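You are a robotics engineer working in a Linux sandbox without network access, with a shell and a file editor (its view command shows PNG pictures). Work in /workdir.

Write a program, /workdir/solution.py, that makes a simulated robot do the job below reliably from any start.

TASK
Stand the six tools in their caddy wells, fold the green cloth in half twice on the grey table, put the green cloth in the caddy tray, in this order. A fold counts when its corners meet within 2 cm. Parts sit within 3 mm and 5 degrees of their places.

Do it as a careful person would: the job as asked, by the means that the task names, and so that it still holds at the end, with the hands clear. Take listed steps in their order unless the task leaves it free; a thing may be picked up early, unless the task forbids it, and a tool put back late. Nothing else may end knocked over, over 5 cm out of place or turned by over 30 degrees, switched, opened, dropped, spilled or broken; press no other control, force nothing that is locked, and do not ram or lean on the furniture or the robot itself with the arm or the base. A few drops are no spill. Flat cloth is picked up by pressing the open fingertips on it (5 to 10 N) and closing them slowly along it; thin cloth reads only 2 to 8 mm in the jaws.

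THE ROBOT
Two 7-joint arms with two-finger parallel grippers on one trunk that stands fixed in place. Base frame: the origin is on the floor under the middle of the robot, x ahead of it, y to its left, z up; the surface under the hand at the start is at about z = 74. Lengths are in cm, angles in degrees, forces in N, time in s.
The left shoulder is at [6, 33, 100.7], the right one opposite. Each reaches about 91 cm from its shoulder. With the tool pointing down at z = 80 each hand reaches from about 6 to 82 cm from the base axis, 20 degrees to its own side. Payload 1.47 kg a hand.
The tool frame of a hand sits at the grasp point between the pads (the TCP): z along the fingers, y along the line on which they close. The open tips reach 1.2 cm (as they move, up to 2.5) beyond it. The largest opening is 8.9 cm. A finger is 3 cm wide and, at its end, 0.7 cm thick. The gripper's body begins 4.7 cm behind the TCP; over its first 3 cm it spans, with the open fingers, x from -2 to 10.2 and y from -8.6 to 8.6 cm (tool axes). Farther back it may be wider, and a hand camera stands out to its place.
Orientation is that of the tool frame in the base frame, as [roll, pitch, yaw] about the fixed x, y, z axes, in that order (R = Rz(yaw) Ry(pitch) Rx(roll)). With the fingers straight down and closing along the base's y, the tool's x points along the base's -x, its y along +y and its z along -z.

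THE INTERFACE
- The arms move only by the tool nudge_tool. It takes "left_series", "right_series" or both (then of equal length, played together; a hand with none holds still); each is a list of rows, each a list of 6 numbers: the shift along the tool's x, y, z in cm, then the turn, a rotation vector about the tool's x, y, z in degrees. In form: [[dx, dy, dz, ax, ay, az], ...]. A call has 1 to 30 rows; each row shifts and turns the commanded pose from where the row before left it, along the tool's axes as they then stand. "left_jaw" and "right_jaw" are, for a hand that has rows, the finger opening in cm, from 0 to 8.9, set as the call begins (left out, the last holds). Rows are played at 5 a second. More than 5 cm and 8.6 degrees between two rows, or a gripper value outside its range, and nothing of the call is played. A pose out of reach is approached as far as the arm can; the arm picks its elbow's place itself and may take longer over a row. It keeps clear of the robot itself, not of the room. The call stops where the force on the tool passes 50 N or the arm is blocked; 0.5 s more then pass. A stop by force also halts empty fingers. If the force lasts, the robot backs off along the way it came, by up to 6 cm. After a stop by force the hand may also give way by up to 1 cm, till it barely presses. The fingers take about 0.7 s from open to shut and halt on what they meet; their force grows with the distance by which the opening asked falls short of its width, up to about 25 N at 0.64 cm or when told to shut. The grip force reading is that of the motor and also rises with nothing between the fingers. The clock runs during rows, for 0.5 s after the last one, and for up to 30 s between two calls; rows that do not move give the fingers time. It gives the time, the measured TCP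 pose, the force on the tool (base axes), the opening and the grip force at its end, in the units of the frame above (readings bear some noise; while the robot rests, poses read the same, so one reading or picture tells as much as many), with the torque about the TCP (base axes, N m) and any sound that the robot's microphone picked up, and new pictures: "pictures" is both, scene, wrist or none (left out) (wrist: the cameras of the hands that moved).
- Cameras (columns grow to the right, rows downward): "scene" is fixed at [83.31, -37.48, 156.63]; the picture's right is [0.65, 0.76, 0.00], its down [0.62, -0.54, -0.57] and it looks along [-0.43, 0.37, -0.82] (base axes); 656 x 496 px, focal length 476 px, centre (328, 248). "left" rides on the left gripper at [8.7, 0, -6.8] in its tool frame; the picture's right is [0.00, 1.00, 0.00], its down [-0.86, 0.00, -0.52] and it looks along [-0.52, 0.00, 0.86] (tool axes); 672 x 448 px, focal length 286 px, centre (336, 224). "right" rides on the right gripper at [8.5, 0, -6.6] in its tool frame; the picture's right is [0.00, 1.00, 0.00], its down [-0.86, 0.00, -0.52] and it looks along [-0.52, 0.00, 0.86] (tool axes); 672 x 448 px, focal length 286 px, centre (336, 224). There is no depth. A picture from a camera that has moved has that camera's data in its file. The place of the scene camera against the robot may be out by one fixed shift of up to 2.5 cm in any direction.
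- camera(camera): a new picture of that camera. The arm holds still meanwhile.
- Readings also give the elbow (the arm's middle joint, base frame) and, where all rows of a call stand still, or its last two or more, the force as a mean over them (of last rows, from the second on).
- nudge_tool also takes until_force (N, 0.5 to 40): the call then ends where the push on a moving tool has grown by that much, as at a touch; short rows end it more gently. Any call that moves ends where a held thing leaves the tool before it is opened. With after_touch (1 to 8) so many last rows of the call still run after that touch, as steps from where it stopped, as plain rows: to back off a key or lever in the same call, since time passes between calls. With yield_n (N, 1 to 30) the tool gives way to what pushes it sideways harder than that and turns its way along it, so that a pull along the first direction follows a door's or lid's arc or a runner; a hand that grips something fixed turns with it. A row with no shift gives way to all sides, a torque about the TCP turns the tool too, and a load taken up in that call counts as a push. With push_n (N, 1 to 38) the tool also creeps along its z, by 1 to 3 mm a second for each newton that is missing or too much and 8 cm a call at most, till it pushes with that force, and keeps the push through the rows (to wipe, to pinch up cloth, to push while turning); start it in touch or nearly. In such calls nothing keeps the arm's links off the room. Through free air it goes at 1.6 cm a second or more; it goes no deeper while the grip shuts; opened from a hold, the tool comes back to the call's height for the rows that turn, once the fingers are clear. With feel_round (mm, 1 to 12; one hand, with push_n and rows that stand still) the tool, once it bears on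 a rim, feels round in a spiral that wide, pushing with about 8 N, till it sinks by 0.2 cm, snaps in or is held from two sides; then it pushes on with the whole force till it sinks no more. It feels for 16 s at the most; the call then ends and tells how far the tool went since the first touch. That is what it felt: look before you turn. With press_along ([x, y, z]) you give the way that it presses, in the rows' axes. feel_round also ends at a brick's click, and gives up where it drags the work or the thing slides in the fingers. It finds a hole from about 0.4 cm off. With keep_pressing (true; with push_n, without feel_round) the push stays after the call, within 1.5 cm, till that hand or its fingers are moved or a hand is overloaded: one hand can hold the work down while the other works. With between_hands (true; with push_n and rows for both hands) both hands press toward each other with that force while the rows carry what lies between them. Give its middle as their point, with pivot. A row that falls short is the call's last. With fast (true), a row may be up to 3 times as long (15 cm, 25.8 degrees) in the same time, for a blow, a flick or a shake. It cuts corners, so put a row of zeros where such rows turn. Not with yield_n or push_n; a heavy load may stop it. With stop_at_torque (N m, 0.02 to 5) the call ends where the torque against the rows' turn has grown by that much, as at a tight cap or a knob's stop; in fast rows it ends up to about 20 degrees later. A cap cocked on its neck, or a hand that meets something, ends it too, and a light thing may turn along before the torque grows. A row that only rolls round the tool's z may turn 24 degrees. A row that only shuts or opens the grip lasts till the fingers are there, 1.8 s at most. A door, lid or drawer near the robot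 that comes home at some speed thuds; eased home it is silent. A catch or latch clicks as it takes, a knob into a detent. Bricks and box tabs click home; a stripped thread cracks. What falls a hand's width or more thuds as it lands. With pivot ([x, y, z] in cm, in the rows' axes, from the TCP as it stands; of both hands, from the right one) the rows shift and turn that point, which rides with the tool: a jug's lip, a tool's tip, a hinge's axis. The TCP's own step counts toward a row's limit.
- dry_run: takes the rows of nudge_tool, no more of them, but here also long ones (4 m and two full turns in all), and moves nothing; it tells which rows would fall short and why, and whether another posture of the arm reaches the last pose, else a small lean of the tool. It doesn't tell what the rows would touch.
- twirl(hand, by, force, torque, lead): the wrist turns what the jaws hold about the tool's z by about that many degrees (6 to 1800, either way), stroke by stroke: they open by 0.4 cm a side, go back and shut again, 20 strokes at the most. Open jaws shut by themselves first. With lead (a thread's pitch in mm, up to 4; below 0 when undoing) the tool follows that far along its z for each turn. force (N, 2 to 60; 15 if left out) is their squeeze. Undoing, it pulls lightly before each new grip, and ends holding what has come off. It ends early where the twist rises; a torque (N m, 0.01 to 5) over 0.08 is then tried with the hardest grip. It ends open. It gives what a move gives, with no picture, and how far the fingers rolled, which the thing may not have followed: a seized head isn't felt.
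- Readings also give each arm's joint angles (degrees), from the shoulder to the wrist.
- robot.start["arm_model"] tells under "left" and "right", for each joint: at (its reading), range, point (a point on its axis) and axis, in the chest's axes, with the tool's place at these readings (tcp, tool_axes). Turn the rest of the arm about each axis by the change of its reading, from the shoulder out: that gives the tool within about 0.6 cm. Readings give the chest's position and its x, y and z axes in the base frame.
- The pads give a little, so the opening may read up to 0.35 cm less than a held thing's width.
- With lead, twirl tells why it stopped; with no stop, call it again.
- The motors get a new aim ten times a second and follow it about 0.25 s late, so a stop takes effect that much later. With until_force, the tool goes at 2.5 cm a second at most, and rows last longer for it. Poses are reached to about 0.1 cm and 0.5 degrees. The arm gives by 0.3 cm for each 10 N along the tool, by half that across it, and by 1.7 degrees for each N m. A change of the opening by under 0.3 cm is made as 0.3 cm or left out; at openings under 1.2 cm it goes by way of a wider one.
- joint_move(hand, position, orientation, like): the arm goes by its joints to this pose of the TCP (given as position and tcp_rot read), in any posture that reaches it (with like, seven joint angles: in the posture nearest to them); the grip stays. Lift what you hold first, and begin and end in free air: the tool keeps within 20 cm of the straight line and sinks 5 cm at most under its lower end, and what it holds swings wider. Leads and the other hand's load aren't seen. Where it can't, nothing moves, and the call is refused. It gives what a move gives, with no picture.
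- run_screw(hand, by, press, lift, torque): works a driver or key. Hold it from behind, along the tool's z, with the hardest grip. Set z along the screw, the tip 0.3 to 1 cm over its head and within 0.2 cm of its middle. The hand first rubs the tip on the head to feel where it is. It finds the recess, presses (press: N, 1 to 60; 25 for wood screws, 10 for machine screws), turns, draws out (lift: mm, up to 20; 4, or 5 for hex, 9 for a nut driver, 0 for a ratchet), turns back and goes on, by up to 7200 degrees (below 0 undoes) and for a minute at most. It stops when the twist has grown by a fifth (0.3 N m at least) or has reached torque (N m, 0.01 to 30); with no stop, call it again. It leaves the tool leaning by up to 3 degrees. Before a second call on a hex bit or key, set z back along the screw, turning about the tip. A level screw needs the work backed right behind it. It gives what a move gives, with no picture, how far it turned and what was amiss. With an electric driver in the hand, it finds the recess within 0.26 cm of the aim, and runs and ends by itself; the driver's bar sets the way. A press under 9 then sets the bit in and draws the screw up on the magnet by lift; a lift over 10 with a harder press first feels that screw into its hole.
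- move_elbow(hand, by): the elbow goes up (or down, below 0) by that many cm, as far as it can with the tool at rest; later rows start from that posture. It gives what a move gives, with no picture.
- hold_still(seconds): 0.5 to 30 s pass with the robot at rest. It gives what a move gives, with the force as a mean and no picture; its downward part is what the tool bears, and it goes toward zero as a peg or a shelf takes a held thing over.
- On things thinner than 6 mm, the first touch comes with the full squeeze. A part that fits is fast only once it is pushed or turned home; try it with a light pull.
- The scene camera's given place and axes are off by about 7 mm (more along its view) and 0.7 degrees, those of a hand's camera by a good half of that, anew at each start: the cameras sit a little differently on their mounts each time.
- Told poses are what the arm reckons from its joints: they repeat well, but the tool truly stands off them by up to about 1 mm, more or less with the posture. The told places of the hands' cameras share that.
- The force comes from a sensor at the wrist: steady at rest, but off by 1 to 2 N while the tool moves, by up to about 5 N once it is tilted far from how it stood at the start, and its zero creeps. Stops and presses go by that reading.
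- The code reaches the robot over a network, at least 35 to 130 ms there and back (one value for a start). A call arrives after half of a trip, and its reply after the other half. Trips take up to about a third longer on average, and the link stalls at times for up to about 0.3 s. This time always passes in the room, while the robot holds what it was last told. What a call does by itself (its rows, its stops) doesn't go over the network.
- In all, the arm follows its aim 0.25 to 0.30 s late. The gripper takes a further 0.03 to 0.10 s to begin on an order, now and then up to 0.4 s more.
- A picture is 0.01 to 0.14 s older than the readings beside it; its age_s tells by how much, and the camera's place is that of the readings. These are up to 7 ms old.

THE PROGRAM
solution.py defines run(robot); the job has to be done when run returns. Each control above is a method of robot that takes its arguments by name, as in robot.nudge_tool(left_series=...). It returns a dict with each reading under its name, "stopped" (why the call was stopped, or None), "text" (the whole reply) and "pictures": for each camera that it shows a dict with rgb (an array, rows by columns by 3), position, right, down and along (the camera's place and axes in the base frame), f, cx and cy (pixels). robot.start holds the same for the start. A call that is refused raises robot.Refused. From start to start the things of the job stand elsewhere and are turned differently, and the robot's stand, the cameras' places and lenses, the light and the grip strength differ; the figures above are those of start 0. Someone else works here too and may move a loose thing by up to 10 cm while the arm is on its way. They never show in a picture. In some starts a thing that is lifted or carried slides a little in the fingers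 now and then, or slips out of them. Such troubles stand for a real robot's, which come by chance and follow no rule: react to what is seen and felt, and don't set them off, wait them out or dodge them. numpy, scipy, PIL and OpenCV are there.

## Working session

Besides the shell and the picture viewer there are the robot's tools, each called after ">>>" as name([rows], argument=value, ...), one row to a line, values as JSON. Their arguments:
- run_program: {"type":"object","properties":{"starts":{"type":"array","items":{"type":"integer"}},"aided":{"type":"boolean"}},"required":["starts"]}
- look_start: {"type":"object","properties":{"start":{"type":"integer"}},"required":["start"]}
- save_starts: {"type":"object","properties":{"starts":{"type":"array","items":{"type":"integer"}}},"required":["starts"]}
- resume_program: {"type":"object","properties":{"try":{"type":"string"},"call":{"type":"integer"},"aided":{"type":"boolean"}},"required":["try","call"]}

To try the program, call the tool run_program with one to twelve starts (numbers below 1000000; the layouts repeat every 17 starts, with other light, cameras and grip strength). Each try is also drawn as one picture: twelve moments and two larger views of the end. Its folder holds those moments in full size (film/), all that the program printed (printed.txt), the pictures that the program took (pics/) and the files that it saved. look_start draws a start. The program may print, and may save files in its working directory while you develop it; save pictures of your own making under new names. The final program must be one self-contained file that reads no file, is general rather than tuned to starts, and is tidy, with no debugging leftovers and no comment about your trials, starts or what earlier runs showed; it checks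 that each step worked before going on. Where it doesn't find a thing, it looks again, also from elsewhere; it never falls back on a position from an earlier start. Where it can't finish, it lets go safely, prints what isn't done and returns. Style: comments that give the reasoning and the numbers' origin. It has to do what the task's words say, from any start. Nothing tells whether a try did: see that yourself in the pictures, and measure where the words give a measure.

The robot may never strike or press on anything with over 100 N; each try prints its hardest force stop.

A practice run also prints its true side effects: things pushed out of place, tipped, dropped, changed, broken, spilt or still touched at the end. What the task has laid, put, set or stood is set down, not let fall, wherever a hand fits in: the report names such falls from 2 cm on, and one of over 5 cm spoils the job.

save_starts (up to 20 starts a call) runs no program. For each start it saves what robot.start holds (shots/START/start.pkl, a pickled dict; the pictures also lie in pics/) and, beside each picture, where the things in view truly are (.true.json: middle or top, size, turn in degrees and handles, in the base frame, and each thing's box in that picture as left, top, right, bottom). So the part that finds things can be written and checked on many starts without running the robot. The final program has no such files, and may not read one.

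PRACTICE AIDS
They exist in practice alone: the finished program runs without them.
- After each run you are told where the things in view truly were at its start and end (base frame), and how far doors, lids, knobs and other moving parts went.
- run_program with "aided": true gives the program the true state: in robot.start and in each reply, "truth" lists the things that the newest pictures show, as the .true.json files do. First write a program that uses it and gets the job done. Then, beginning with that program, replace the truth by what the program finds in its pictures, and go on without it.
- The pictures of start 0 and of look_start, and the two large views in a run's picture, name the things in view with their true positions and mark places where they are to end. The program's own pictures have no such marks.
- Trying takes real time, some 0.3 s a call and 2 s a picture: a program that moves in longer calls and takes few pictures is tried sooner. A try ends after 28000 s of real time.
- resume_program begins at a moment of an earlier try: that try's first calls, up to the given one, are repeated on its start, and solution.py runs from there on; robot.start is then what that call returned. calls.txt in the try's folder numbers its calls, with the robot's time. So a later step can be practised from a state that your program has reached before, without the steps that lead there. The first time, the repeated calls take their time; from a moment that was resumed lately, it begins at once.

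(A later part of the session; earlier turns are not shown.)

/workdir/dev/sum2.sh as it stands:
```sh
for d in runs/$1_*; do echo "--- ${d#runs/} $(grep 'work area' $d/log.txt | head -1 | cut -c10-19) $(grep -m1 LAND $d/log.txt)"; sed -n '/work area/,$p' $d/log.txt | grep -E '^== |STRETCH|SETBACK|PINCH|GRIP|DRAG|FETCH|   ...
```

```bash
cd /workdir && bash dev/sum2.sh 033 | sed -E 's/\*\* ([BD]) (as is|flipped)/\n     \1 \2/g; s/\*\* [BD] / → /g; s/ depth / d/g; s/ z / z/g; s/ width / w/g; s/\*\* (hang|catch|flip|variant)/\n     \1/g' | cut -c1-250
```

```text
--- 033_start0  28.5 -11 LAND 2.5
 a260#8 |lA3.5 rC2.8 [0.5 0.3] (39 tips-1)
 a540#27 |lA4.1 rD2.8 [0.2 0.3] (21 side1)
 A0.3/0.4 B1.2/0.7 C6.0/4.4 D0.5/0.2 a880#46 |lA4.4 rD3.6 [0.2 0.2] (21 side-1)
 A0.5/0.2 B1.0/0.3 C0.7/0.2 D0.8/0.3 a980#65 |
     B as is d-0.2 z1.2 w2.1 #66  → comb d-0.2 z1.1 w2.1 #72  → comb d-0.3 z0.8 w1.4 #78  → made d-0.2 z0.1 w1.9 #86 
     D as is d0.1 z0.2 w1.3 #87  → made d0.1 z0.3 w1.1 #95  → made d0.1 z0.2 w1.0 #103  A0.4/0.2 B0.6/0.5 C0.7/0.2 D0.9/0.8 a987#104 |
     flip tips lA2.7 rD3.1 [0.2 0.2] (25 tips1)
 a832#122 |
     B flipped d0.1 z2.3 w6.4 #123  → comb0.1 d0.0 z1.1 w1.2 #129 
     D flipped d3.0 z0.5 w1.4 #130  → comb0.2 d1.6 z0.7 w1.3 #136  → comb0.2 d1.7 z0.7 w1.2 #142  A5.1/0.1 B0.8/0.3 C0.6/0.4 D2.7/0.3 a866#143 |lB4.0 rC4.4 [0.2 0.2] (21 side-1)
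 A0.2/0.1 B0.8/0.5 C0.5/0.3 D0.4/0.1 a981#162 |[0.2 0.5] 
     hang 0.3 MEET [1.7, 1.7, 30.1, 30.6, 30.8, 31.4] [[1.0, 29.2, -14.4], [-0.6, 28.6, -14.3], [0.1, -2.2, -13.0], [1.6, -1.4, -12.8]] 177 
 == fold1 490 [15.7 31.9 1.1] MEET [0.9,1.3,30.8,31.5,31.8,32.5] [44. -0.4] 183 
     variant 6.5 8 [0.3 ] 
     catch ridge gap 0.3 top 1.3 bottom 1.4 200 [0.8 ] 
     catch squeeze gap 0.6 top 4.3 bottom 3.7 205 
     hang 0.6 MEET [1.7, 2.6, 3.6, 3.6, 4.9, 5.3] [[4.6, 0.8, -14.5], [4.1, -0.8, -14.5], [2.2, -2.9, -16.7], [2.7, -4.1, -14.4]] 208 
 == fold2 261 [18.2 15.6 2.4] MEET [0.7,3.2,3.7,5.7,6.1,7.2] [55.2 -1.8] 213 
--- 033_start1  25 -19.8 LAND 1.5
 a186#8 |lA2.6L8 rC3.7 [0.0 0.6] [0.6 ] (36 tips-1)
 a543#33 | DRAG [ 0. 13.5]  a550#40 |lB3.3 rC4.2 [0.2 0.2] (21 side1)
 A0.8/0.6 B0.5/0.6 C0.1/0.1 D0.5/0.5 a984#59 |
     B as is d-0.1 z0.1 w1.3 #60  → made d-0.0 z0.1 w1.3 #68  → made d0.0 z0.1 w1.3 #76 
     D as is d-0.0 z0.1 w1.3 #77  → made d-0.0 z0.1 w1.4 #85  → made d-0.1 z0.1 w1.3 #93  A0.7/0.6 B0.3/0.2 C0.1/0.1 D1.1/1.2 a974#94 |
     flip side lA2.6 rD4.5 [0.2 0.3] (21 side1)
 a808#113 |
     B flipped d0.1 z0.1 w1.3 #114 
     D flipped d4.6 z1.0 w4.0 #115  → comb0.2 d2.9 z0.8 w5.4 #121  → comb0.2 d2.4 z1.6 w2.8 #127  a826#128 |lB3.6L8 rC4.5 [0.4 0.3] (21 side-1)
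 A0.3/0.1 B0.4/0.4 C0.5/0.6 D1.0/0.5 a962#147 |[0.2 0.2] 
     hang 0.2 MEET [4.2, 5.5, 28.9, 29.7, 30.2, 30.4] [[3.4, 28.9, -12.9], [-2.1, 29.3, -13.0], [-0.8, -1.0, -14.4], [3.0, 0.0, -13.0]] 162 
 == fold1 487 [16.3 31.2 1.5] MEET [1.1,1.3,30.8,31.0,31.1,31.3] [-29.3 -23.5] 168 
     variant 6.5 0 [0.4 ] 
     catch ridge gap 0.4 top 1.4 bottom 1.0 185 [0.9 ] 
     catch squeeze gap 0.9 top 3.6 bottom 2.3 190 
     hang 0.9 MEET [4.1, 5.8, 7.7, 8.8, 11.2, 12.4] [[3.7, 2.1, -15.1], [0.4, 1.2, -17.4], [1.6, -9.9, -17.4], [5.0, -3.1, -13.0]] 193 
 == fold2 265 [22.3 13.2 3.4] MEET [2.5,6.7,7.8,11.5,11.7,13.4] [-34.8 -27.3] 198 
--- 033_start10  25 -11 LAND 2.5
 a207#8 |lA3.4 rC5.3 [0.0 0.2] [0.1 ] [0.5 ] (20 tips1)
 a444#39 |lB3.2 rC3.0 [0.2 0.4] (25 tips1)
 a792#57 |lA3.9 rD3.8 [0.1 0.2] [0.3 ] (21 side-1)
 A0.4/0.2 B0.6/0.3 C0.3/0.2 D0.5/0.5 a981#83 |
     B as is d0.1 z0.1 w1.6 #84  → made d0.1 z0.1 w1.3 #92  → made d0.1 z0.1 w1.4 #100 
     D as is d-0.1 z0.2 w1.2 #101  → made d-0.1 z0.1 w1.3 #109  → made d-0.2 z0.1 w0.9 #117  A0.3/0.1 B1.2/1.1 C0.2/0.1 D1.9/2.0 a984#118 |
     flip tips lA2.9 rD3.4 [0.2 0.2] (23 tips1)
 a785#136 |
     B flipped d0.6 z0.1 w2.0 #137  → comb0.2 d0.2 z0.1 w5.9 #143  → comb0.2 d1.1 z0.1 w2.8 #149 
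     D flipped d3.2 z1.3 w1.3 #150  → comb0.2 d1.5 z2.1 w1.2 #156  → comb0.2 d0.0 z2.1 w1.1 #162  A5.3/0.3 B1.4/1.1 C0.4/0.3 D1.0/0.4 a856#163 |lA6.0L10 rD3.5 [0.4 0.4] (23 side1)
 a829#182 |lB2.8 rC3.7 [0.4 0.2] (20 side-1)
 A0.4/0.2 B1.7/1.0 C0.3/0.4 D1.2/0.6 a954#201 |[0.9 0.9] 
     hang 0.9 MEET [2.5, 4.4, 29.8, 29.9, 30.5, 30.9] [[2.1, 29.4, -14.1], [-1.4, 29.0, -11.5], [0.0, -1.4, -13.2], [2.3, -0.5, -12.7]] 216 
 == fold1 516 [16.6 31.9 1.4] MEET [1.9,2.6,30.5,30.8,31.4,31.7] [ 33.0 -10.0] 222 
     variant 6.5 8 [0.3 ] 
     catch ridge gap 0.3 top 2.5 bottom 0.9 239 [0.5 ] 
     catch squeeze gap 0.5 top 9.4 bottom 2.9 244 
     hang 0.5 MEET [1.7, 2.5, 3.5, 3.6, 3.7, 5.7] [[8.7, 2.1, -12.4], [5.7, 0.4, -13.1], [6.7, -0.9, -13.3], [6.3, -3.0, -12.0]] 247 
 == fold2 271 [16.3 16.7 0.3] MEET [1.2,1.6,2.2,2.5,2.6,2.8] [ 42.4 -12.1] 252 
--- 033_start11  25 -11 LAND 2.5
 a192#8 |lA3.5 rC2.8 [0.0 0.5] [0.1 ] [0.6 ] (24 tips1)
 a605#39 |lB2.7 rC3.7 [0.2 0.2] (22 side-1)
 A0.6/0.0 B0.5/0.4 C0.4/0.1 D0.3/0.1 a974#58 |
     B as is d-0.2 z0.1 w1.1 #59  → made d-0.1 z0.1 w1.3 #67  → made d-0.2 z0.1 w1.3 #75 
     D as is d0.0 z0.3 w1.2 #76  → made d0.1 z0.1 w1.1 #84  → made d0.0 z0.1 w1.4 #92  A0.3/0.0 B1.3/1.6 C0.3/0.2 D1.0/1.0 a986#93 |
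     flip tips SB:code ValueError('zero-size array to reduction operation maxi
 A0.3/0.1 B1.2/1.5 C0.4/0.2 D0.9/1.0 a986#94 |
     B flipped d-0.1 z0.1 w1.3 #95 
     D flipped d0.0 z0.1 w1.4 #96  A0.3/0.0 B1.3/1.6 C0.2/0.2 D0.9/1.0 a986#97 |lA4.5 rD2.5 [0.2 0.3] (20 side1)
 A0.3/0.4 B3.6/0.5 C0.3/0.2 D0.5/0.1 a938#116 |lB2.6 rC3.1 [0.7 0.5] (20 side-1)
 A0.1/0.2 B2.5/0.2 C0.5/0.6 D1.7/0.6 a955#135 |lA4.3 rD2.6 [0.3 0.2] (21 side1)
 A0.3/0.5 B2.5/0.7 C0.6/0.6 D2.0/0.9 a974#154 |[0.2 0.9] 
     hang 0.9 MEET [3.5, 3.7, 26.1, 28.0, 29.4, 31.4] [[-0.2, 29.8, -12.9], [1.0, 26.4, -13.5], [0.7, -1.6, -14.3], [-0.5, 0.4, -11.7]] 169 
--- 033_start14  27.0 -11 LAND 1.5
 a259#8 |lA3.2 rC3.1 [0.0 0.2] [0.1 ] [0.7 ] (28 tips1)
 a528#38 |lA1.2L4 rB3.2 [0.6 0.2] (23 tips1)
 a363#56 |lA3.6L4 rC1.2 [0.6 0.6] (24 tips1)
 a253#75 |lD7.7L8 rB2.3 [0.6 0.0] [0.3 ] (23 tips1)
 a187#100 |lD1.5 rB3.3 [0.4 0.4] (25 side-1)
 a318#121 |
     B as is d3.4 z0.5 w2.2 #122  → comb d1.5 z0.6 w2.5 #128  → comb d0.4 z-1.1 w1.9 #134  → topple d0.5 z-1.1 w1.8 #138 
     D as is d5.3 z0.5 w1.6 #139  → comb d5.0 z0.4 w3.5 #145  → comb d4.6 z0.3 w5.5 #151  → pin2 d5.1 z0.2 w2.6 #157  a305#158 |
     flip tips lA3.1 rB2.2 [0.5 0.8] (25 tips1)
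 a409#176 |
     B flipped d-0.1 z0.2 w2.2 #177  → comb0.1 d-0.2 z0.2 w1.8 #183 
     D flipped d-0.1 z0.6 w1.4 #184  a415#185 | DRAG [-6. 6.]  a436#192 |lA2.8 rD3.3 [0.3 0.2] (20 tips1)
 a552#210 |lA3.1L6 rC1.9 [0.5 0.4] (30 tips-1)
 a464#230 |lB1.5L4 rC1.5 [0.3 0.5] (20 side1)
--- 033_start15  25 -11 LAND 1.5
 a263#8 |lB5.0 rC3.1 [0.5 0.3] (29 tips-1)
 a534#26 |lA4.6 rB3.4 [0.1 0.2] [0.4 ] (21 side1)
 A0.5/0.5 B0.4/0.2 C0.4/0.1 D0.2/0.2 a981#52 |
     B as is d0.2 z0.8 w1.1 #53  → made d0.1 z0.3 w1.5 #61  → made d0.1 z0.1 w1.4 #69 
     D as is d-0.2 z0.2 w1.1 #70  → made d-0.2 z0.1 w1.3 #78  → made d-0.2 z0.1 w1.2 #86  A0.5/0.5 B1.1/1.2 C0.2/0.1 D1.1/1.2 a989#87 |
     flip tips lA2.9 rC2.8 [0.2 0.2] (40 tips1)
 a519#105 |
     B flipped d3.4 z0.1 w4.1 #106  → comb0.2 d5.1 z0.1 w2.8 #112  → comb0.2 d5.3 z0.1 w2.7 #118 
     D flipped d3.6 z0.1 w4.5 #119  → comb0.2 d3.5 z0.1 w3.5 #125  → comb0.2 d3.6 z0.1 w3.4 #131  a578#132 |lA3.1 rD2.1 [0.8 0.2] (26 tips1)
 a796#150 |lB1.8 rC5.4 [0.2 0.3] (21 side-1)
 A0.2/0.1 B1.8/0.9 C0.3/0.1 D3.1/0.9 a956#169 |[0.2 0.2] 
     hang 0.2 MEET [4.2, 6.1, 24.6, 27.8, 30.1, 33.5] [[2.4, 30.7, -13.8], [-0.1, 27.4, -13.4], [0.4, -2.7, -11.9], [2.5, 2.9, -13.0]] 184 
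 == fold1 504 [16.5 32.3 2.4] MEET [3.2,5.8,24.9,27.9,30.5,33.5] [37.1 25.1] 190 
     variant 6.5 0 [0.2 ] 
     catch ridge gap 0.2 top 1.3 bottom 1.2 207 [0.9 ] 
     catch squeeze gap 0.8 top 2.9 bottom 3.4 212 
     hang 0.8 MEET [3.0, 7.2, 8.0, 10.8, 11.3, 12.5] [[3.3, 0.7, -16.2], [0.3, 0.7, -16.5], [-2.7, -10.2, -17.2], [3.1, -3.9, -10.6]] 215 
 == fold2 283 [23.3 14.0 2.7] MEET [6.7,7.5,7.6,8.8,10.1,14.8] [42.4 28.3] 220 
--- 033_start2  25 -11 LAND 1.5
 a238#8 |lA3.6 rC3.1 [0.2 0.2] (33 tips-1)
 a531#27 |lA5.2 rB3.0 [0.2 0.2] (21 side1)
 A0.8/0.7 B0.2/0.2 C0.3/0.2 D0.0/0.1 a970#46 |
     B as is d-0.0 z0.1 w1.1 #47  → made d-0.0 z0.1 w1.1 #55  → made d0.0 z0.1 w1.2 #63 
     D as is d-0.1 z0.1 w1.2 #64  → made d-0.1 z0.1 w1.3 #72  → made d-0.0 z0.1 w1.2 #80  A0.5/0.6 B1.5/1.5 C0.3/0.2 D0.9/1.1 a984#81 |
     flip side lD2.6 rC4.5 [0.2 0.1] [0.2 ] (21 side1)
 a839#107 |
     B flipped d0.2 z2.0 w5.4 #108  → comb0.2 d-0.0 z1.3 w1.4 #114 
     D flipped d2.7 z0.5 w1.8 #115  → comb0.1 d2.7 z0.5 w1.2 #121  → comb0.1 d2.7 z0.5 w1.1 #127  A0.3/0.4 B0.9/0.5 C3.6/0.2 D4.0/0.1 a873#128 |lA4.2 rB3.6 [0.2 0.2] (21 side-1)
 A0.2/0.2 B0.8/0.3 C0.3/0.4 D0.3/0.0 a996#147 |[0.6 0.3] 
     hang 0.2 MEET [2.7, 4.1, 30.0, 30.4, 30.8, 31.4] [[0.8, 28.9, -16.4], [-0.8, -1.8, -14.1], [1.8, -1.0, -14.4], [3.2, 29.3, -13.1]] 162 
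 == fold1 512 [16.4 31.7 0.5] MEET [1.5,3.0,30.6,31.3,31.4,32.1] [-38.3 -7.4] 168 
     variant 6.5 8 [0.3 ] 
     catch ridge gap 0.3 top 1.7 bottom 1.3 185 [0.4 ] 
     catch squeeze gap 0.4 top 5.9 bottom 4.5 190 
     hang 0.4 MEET [2.9, 3.2, 4.8, 5.5, 7.3, 8.0] [[7.6, 4.1, -13.2], [6.8, -0.6, -13.7], [7.4, -3.1, -11.8], [4.8, 4.4, -12.4]] 193 
 == fold2 269 [16.8 16.9 1.4] MEET [1.7,2.1,2.2,2.5,3.2,3.9] [-49.1 -9.2] 198 
--- 033_start3  25 -11 LAND 1.5
 a242#8 |lB3.0 rC3.0 [0.2 0.2] (29 tips-1)
 a534#27 |lB2.2L2 rC3.4 [0.3 0.4] (21 side1)
 a620#46 |lB4.3 rA4.2 [0.2 0.2] (21 side-1)
 A0.6/0.2 B0.2/0.3 C0.8/0.4 D0.2/0.3 a983#65 |
     B as is d-0.0 z0.2 w1.2 #66  → made d-0.0 z0.1 w1.4 #74  → made d-0.0 z0.1 w1.2 #82 
     D as is d-0.1 z0.1 w1.3 #83  → made d-0.1 z0.3 w1.2 #91  → made d-0.1 z0.1 w1.4 #99  A0.6/0.3 B0.7/0.7 C0.7/0.4 D0.9/1.0 a982#100 |
     flip tips lB3.4 rA2.6 [0.2 0.2] (25 tips1)
 a788#118 |
     B flipped d6.0 z1.1 w0.4 #119  → comb0.2 d5.2 z0.5 w0.4 #125  → comb0.2 d5.1 z0.5 w0.4 #131 
     D flipped d-0.1 z2.5 w6.2 #132  → comb0.1 d-0.2 z0.9 w1.3 #138  a809#139 | DRAG [ 0. -3.] rA8.4  a806#146 |lC3.8 rD3.7 [0.2 0.2] (21 side-1)
 A0.2/0.1 B0.3/0.1 C0.4/0.1 D0.5/0.4 a963#165 |[0.2 0.2] 
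     hang 0.2 MEET [1.5, 1.9, 30.3, 30.6, 30.9, 31.3] [[1.1, -1.7, -14.0], [2.1, 28.9, -13.9], [0.4, 29.6, -14.2], [-0.3, -1.3, -14.2]] 180 
 == fold1 504 [16.0 31.7 0.6] MEET [0.6,0.9,30.9,31.3,31.3,31.7] [-32.2 4.9] 186 
     variant 5.0 8 [0.3 ] 
     catch ridge gap 0.3 top 1.4 bottom 0.8 200 [0.3 ] 
     catch squeeze gap 0.3 top 7.4 bottom 5.8 205 
     hang 0.3 MEET [2.2, 3.0, 3.4, 4.4, 4.7, 6.4] [[7.2, -2.8, -11.2], [6.5, 3.4, -12.6], [8.4, 0.9, -13.9], [7.7, -0.7, -11.5]] 208 
 == fold2 270 [17.4 15.7 0.5] MEET [1.4,2.0,3.1,4.1,6.0,7.2] [-42.3 5.6 ] 213 
--- 033_start5  25 -12.2 LAND 1.5
 a230#8 |lA4.8 rC2.8 [0.4 0.2] (37 tips-1)
 a356#28 |lB3.1 rC4.3 [0.2 0.2] (21 tips1)
 a749#46 |lA2.9 rB2.9 [0.3 0.8] (24 tips1)
 a803#64 |lD4.1 rC3.8 [0.2 0.2] (21 side-1)
 A0.4/0.2 B0.2/0.0 C0.6/0.2 D0.4/0.2 a988#83 |
     B as is d0.0 z1.4 w0.7 #84  → made d0.0 z0.4 w1.1 #92  → made d0.0 z0.3 w1.5 #100 
     D as is d-0.2 z0.1 w1.1 #101  → made d-0.1 z0.1 w1.3 #109  → made d-0.1 z0.1 w1.3 #117  A0.3/0.2 B0.6/0.8 C0.7/0.3 D1.4/1.4 a992#118 |
     flip side SB:code ValueError('zero-size array to reduction operation maxi
 A0.3/0.1 B0.6/0.9 C0.7/0.3 D1.4/1.4 a991#119 |
     B flipped d-0.0 z0.3 w1.5 #120 
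     D flipped d-0.1 z0.1 w1.3 #121  A0.4/0.2 B0.6/0.9 C0.7/0.2 D1.3/1.3 a992#122 |lA4.5 rB3.1 [0.2 0.4] (20 side1)
 A0.2/0.0 B0.7/0.5 C0.8/0.3 D1.2/1.1 a978#141 |[0.9 0.5] 
     hang 0.2 MEET [2.1, 2.4, 28.8, 29.9, 30.4, 31.6] [[1.6, 30.3, -12.7], [0.5, -0.1, -13.8], [-1.6, -1.1, -14.4], [0.3, 28.7, -13.2]] 156 
 == fold1 507 [15.9 32.1 0.7] MEET [1.5,1.5,29.8,30.8,31.1,32.2] [30.9 0.6] 162 
     variant 6.5 0 [0.4 ] 
     catch ridge gap 0.4 top 1.2 bottom 1.0 179 [0.3 ] 
     catch squeeze gap 0.3 top 5.7 bottom 4.7 184 
     hang 0.3 MEET [0.9, 2.4, 3.1, 3.3, 3.3, 4.0] [[5.5, 2.4, -13.1], [6.3, -1.5, -13.2], [6.3, -0.1, -15.1], [5.2, 1.6, -12.7]] 187 
 == fold2 269 [17.2 16.2 0.8] MEET [1.2,2.4,2.7,2.9,3.0,3.4] [41.2 -0.2] 192 
--- 033_start6  28.0 -11 LAND 2.5
 a228#8 |lA3.4 rC2.8 [0.0 0.2] [0.2 ] (32 tips-1)
 a494#35 |lA1.2 rB2.4 [0.3 0.2] (24 side1)
 A1.2/0.7 B0.2/0.2 C0.3/0.2 D0.3/0.3 a979#54 |
     B as is d-0.2 z0.3 w1.1 #55  → made d-0.2 z0.1 w2.8 #63  → topple d-0.2 z0.1 w1.1 #67  → made d-0.1 z0.1 w1.0 #75 
     D as is d0.1 z0.1 w1.2 #76  → made d0.2 z0.1 w1.1 #84  → made d0.1 z0.1 w1.0 #92  A1.2/0.7 B2.2/1.3 C0.3/0.2 D0.7/0.7 a969#93 |
     flip tips lD3.5 rC2.9 [0.0 0.2] [0.4 ] (24 tips1)
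 a780#117 |
     B flipped d0.9 z2.4 w6.6 #118  → comb0.1 d-0.1 z2.2 w1.2 #124 
     D flipped d4.4 z0.5 w5.5 #125  → comb0.1 d2.9 z0.7 w3.5 #131  → comb0.1 d2.7 z0.8 w3.4 #137  a798#138 |lD4.6L14 rC6.3 [0.3 0.2] (21 side1)
 a770#157 |lA3.9 rB2.5 [0.2 0.2] (20 side-1)
 A1.2/0.2 B1.2/0.9 C0.1/0.0 D0.6/0.2 a960#176 |[0.6 0.6] 
     hang 0.2 MEET [2.4, 2.5, 29.6, 29.6, 31.3, 31.4] [[1.5, 28.9, -12.9], [-1.3, -0.6, -13.1], [0.1, -2.4, -14.0], [0.6, 28.9, -15.1]] 191 SB:the left arm doesn't get there
--- 033_start7  25 -11 LAND 1.5
 a214#8 |lA3.6 rC3.0 [0.4 0.2] (39 tips-1)
 a488#28 |lA3.7 rB0.2 [0.4 0.5] (21 side1)
 a833#47 |lB3.6 rC4.4 [0.3 0.0] [0.2 ] (21 side-1)
 A0.4/0.2 B0.4/0.4 C0.4/0.3 D0.2/0.0 a987#73 |
     B as is d0.1 z0.1 w1.1 #74  → made d0.1 z0.1 w1.4 #82  → made d0.1 z0.4 w1.1 #90 
     D as is d-0.3 z0.4 w1.2 #91  → made d-0.2 z0.1 w1.5 #99  → made d-0.2 z0.1 w1.4 #107  A0.6/0.2 B0.5/0.3 C0.4/0.3 D0.1/0.4 a980#108 |
     flip tips SB:the left arm doesn't get there
 A0.6/0.2 B0.5/0.3 C0.5/0.3 D0.0/0.3 a981#116 |
     B flipped d0.1 z0.5 w1.2 #117 
     D flipped d-0.2 z0.1 w1.4 #118  A0.6/0.2 B0.5/0.4 C0.4/0.3 D0.1/0.5 a979#119 |lA4.0 rB3.0 [0.2 0.4] (21 side1)
 A4.1/0.4 B3.7/0.3 C0.2/0.2 D1.2/0.5 a857#138 |lD2.8 rC4.4 [0.2 0.2] (21 side1)
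 a836#157 |lA3.8 rB3.1 [0.3 0.2] (21 side1)
 a746#176 |lD3.5 rC5.4 [0.1 0.2] (21 side1)
--- 033_start8  25 -11 LAND 1.5
 a249#8 |lA3.2 rC3.2 [0.2 0.2] (25 tips1)
 a689#27 |lA3.6 rB3.0 [0.2 0.3] (23 side-1)
 A0.3/0.2 B0.3/0.5 C0.5/0.0 D2.3/1.3 a963#46 |
     B as is d-0.2 z0.1 w1.3 #47  → made d-0.3 z0.1 w1.4 #55  → made d-0.3 z0.1 w1.2 #63 
     D as is d1.0 z0.1 w3.2 #64  → pin6 d1.1 z0.1 w3.2 #70  → pin6 d0.9 z0.1 w3.1 #76  → pin6 d1.0 z0.1 w3.1 #82  A0.4/0.0 B0.7/1.0 C0.6/0.1 D2.0/1.0 a984#85 |
     flip side ** no hold  A0.5/0.1 B0.7/0.9 C0.5/0.1 D1.9/1.0 a984#88 |
     B flipped d-0.3 z0.1 w1.2 #89 
     D flipped d1.0 z0.1 w3.1 #90  → comb0.1 d0.9 z0.1 w3.2 #96  → comb0.1 d0.7 z0.1 w3.2 #102  A0.3/0.1 B0.8/1.0 C0.6/0.0 D1.9/1.0 a993#103 |lD2.8 rC4.7 [0.2 0.2] (20 side1)
 A0.4/0.1 B1.1/1.1 C1.1/0.5 D2.0/1.2 a980#122 |[0.3 0.2] 
     hang 0.2 MEET [2.5, 2.9, 28.7, 29.7, 29.9, 31.0] [[-0.9, 30.5, -14.5], [0.6, 0.8, -15.0], [-0.6, -0.5, -13.2], [0.2, 29.4, -12.1]] 137 
 == fold1 524 [16.8 32.1 1.9] MEET [2.4,2.5,28.1,29.5,30.2,31.6] [-36.1 3.6 ] 143 
     variant 5.0 0 [0.9 ] 
     catch ridge gap 0.8 top 1.4 bottom 1.2 157 [0.9 ] 
     catch squeeze gap 0.9 top 2.9 bottom 2.1 162 
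     hang 0.9 MEET [3.0, 4.9, 7.6, 9.3, 11.4, 14.5] [[4.5, 3.1, -17.3], [-1.7, -9.8, -15.1], [4.5, -3.2, -13.0], [4.5, -0.3, -13.8]] 165 
 == fold2 267 [25.6 12.1 3.6] MEET [1.7,8.7,8.9,14.8,16.3,16.6] [-41.4 3.1] 170 
```

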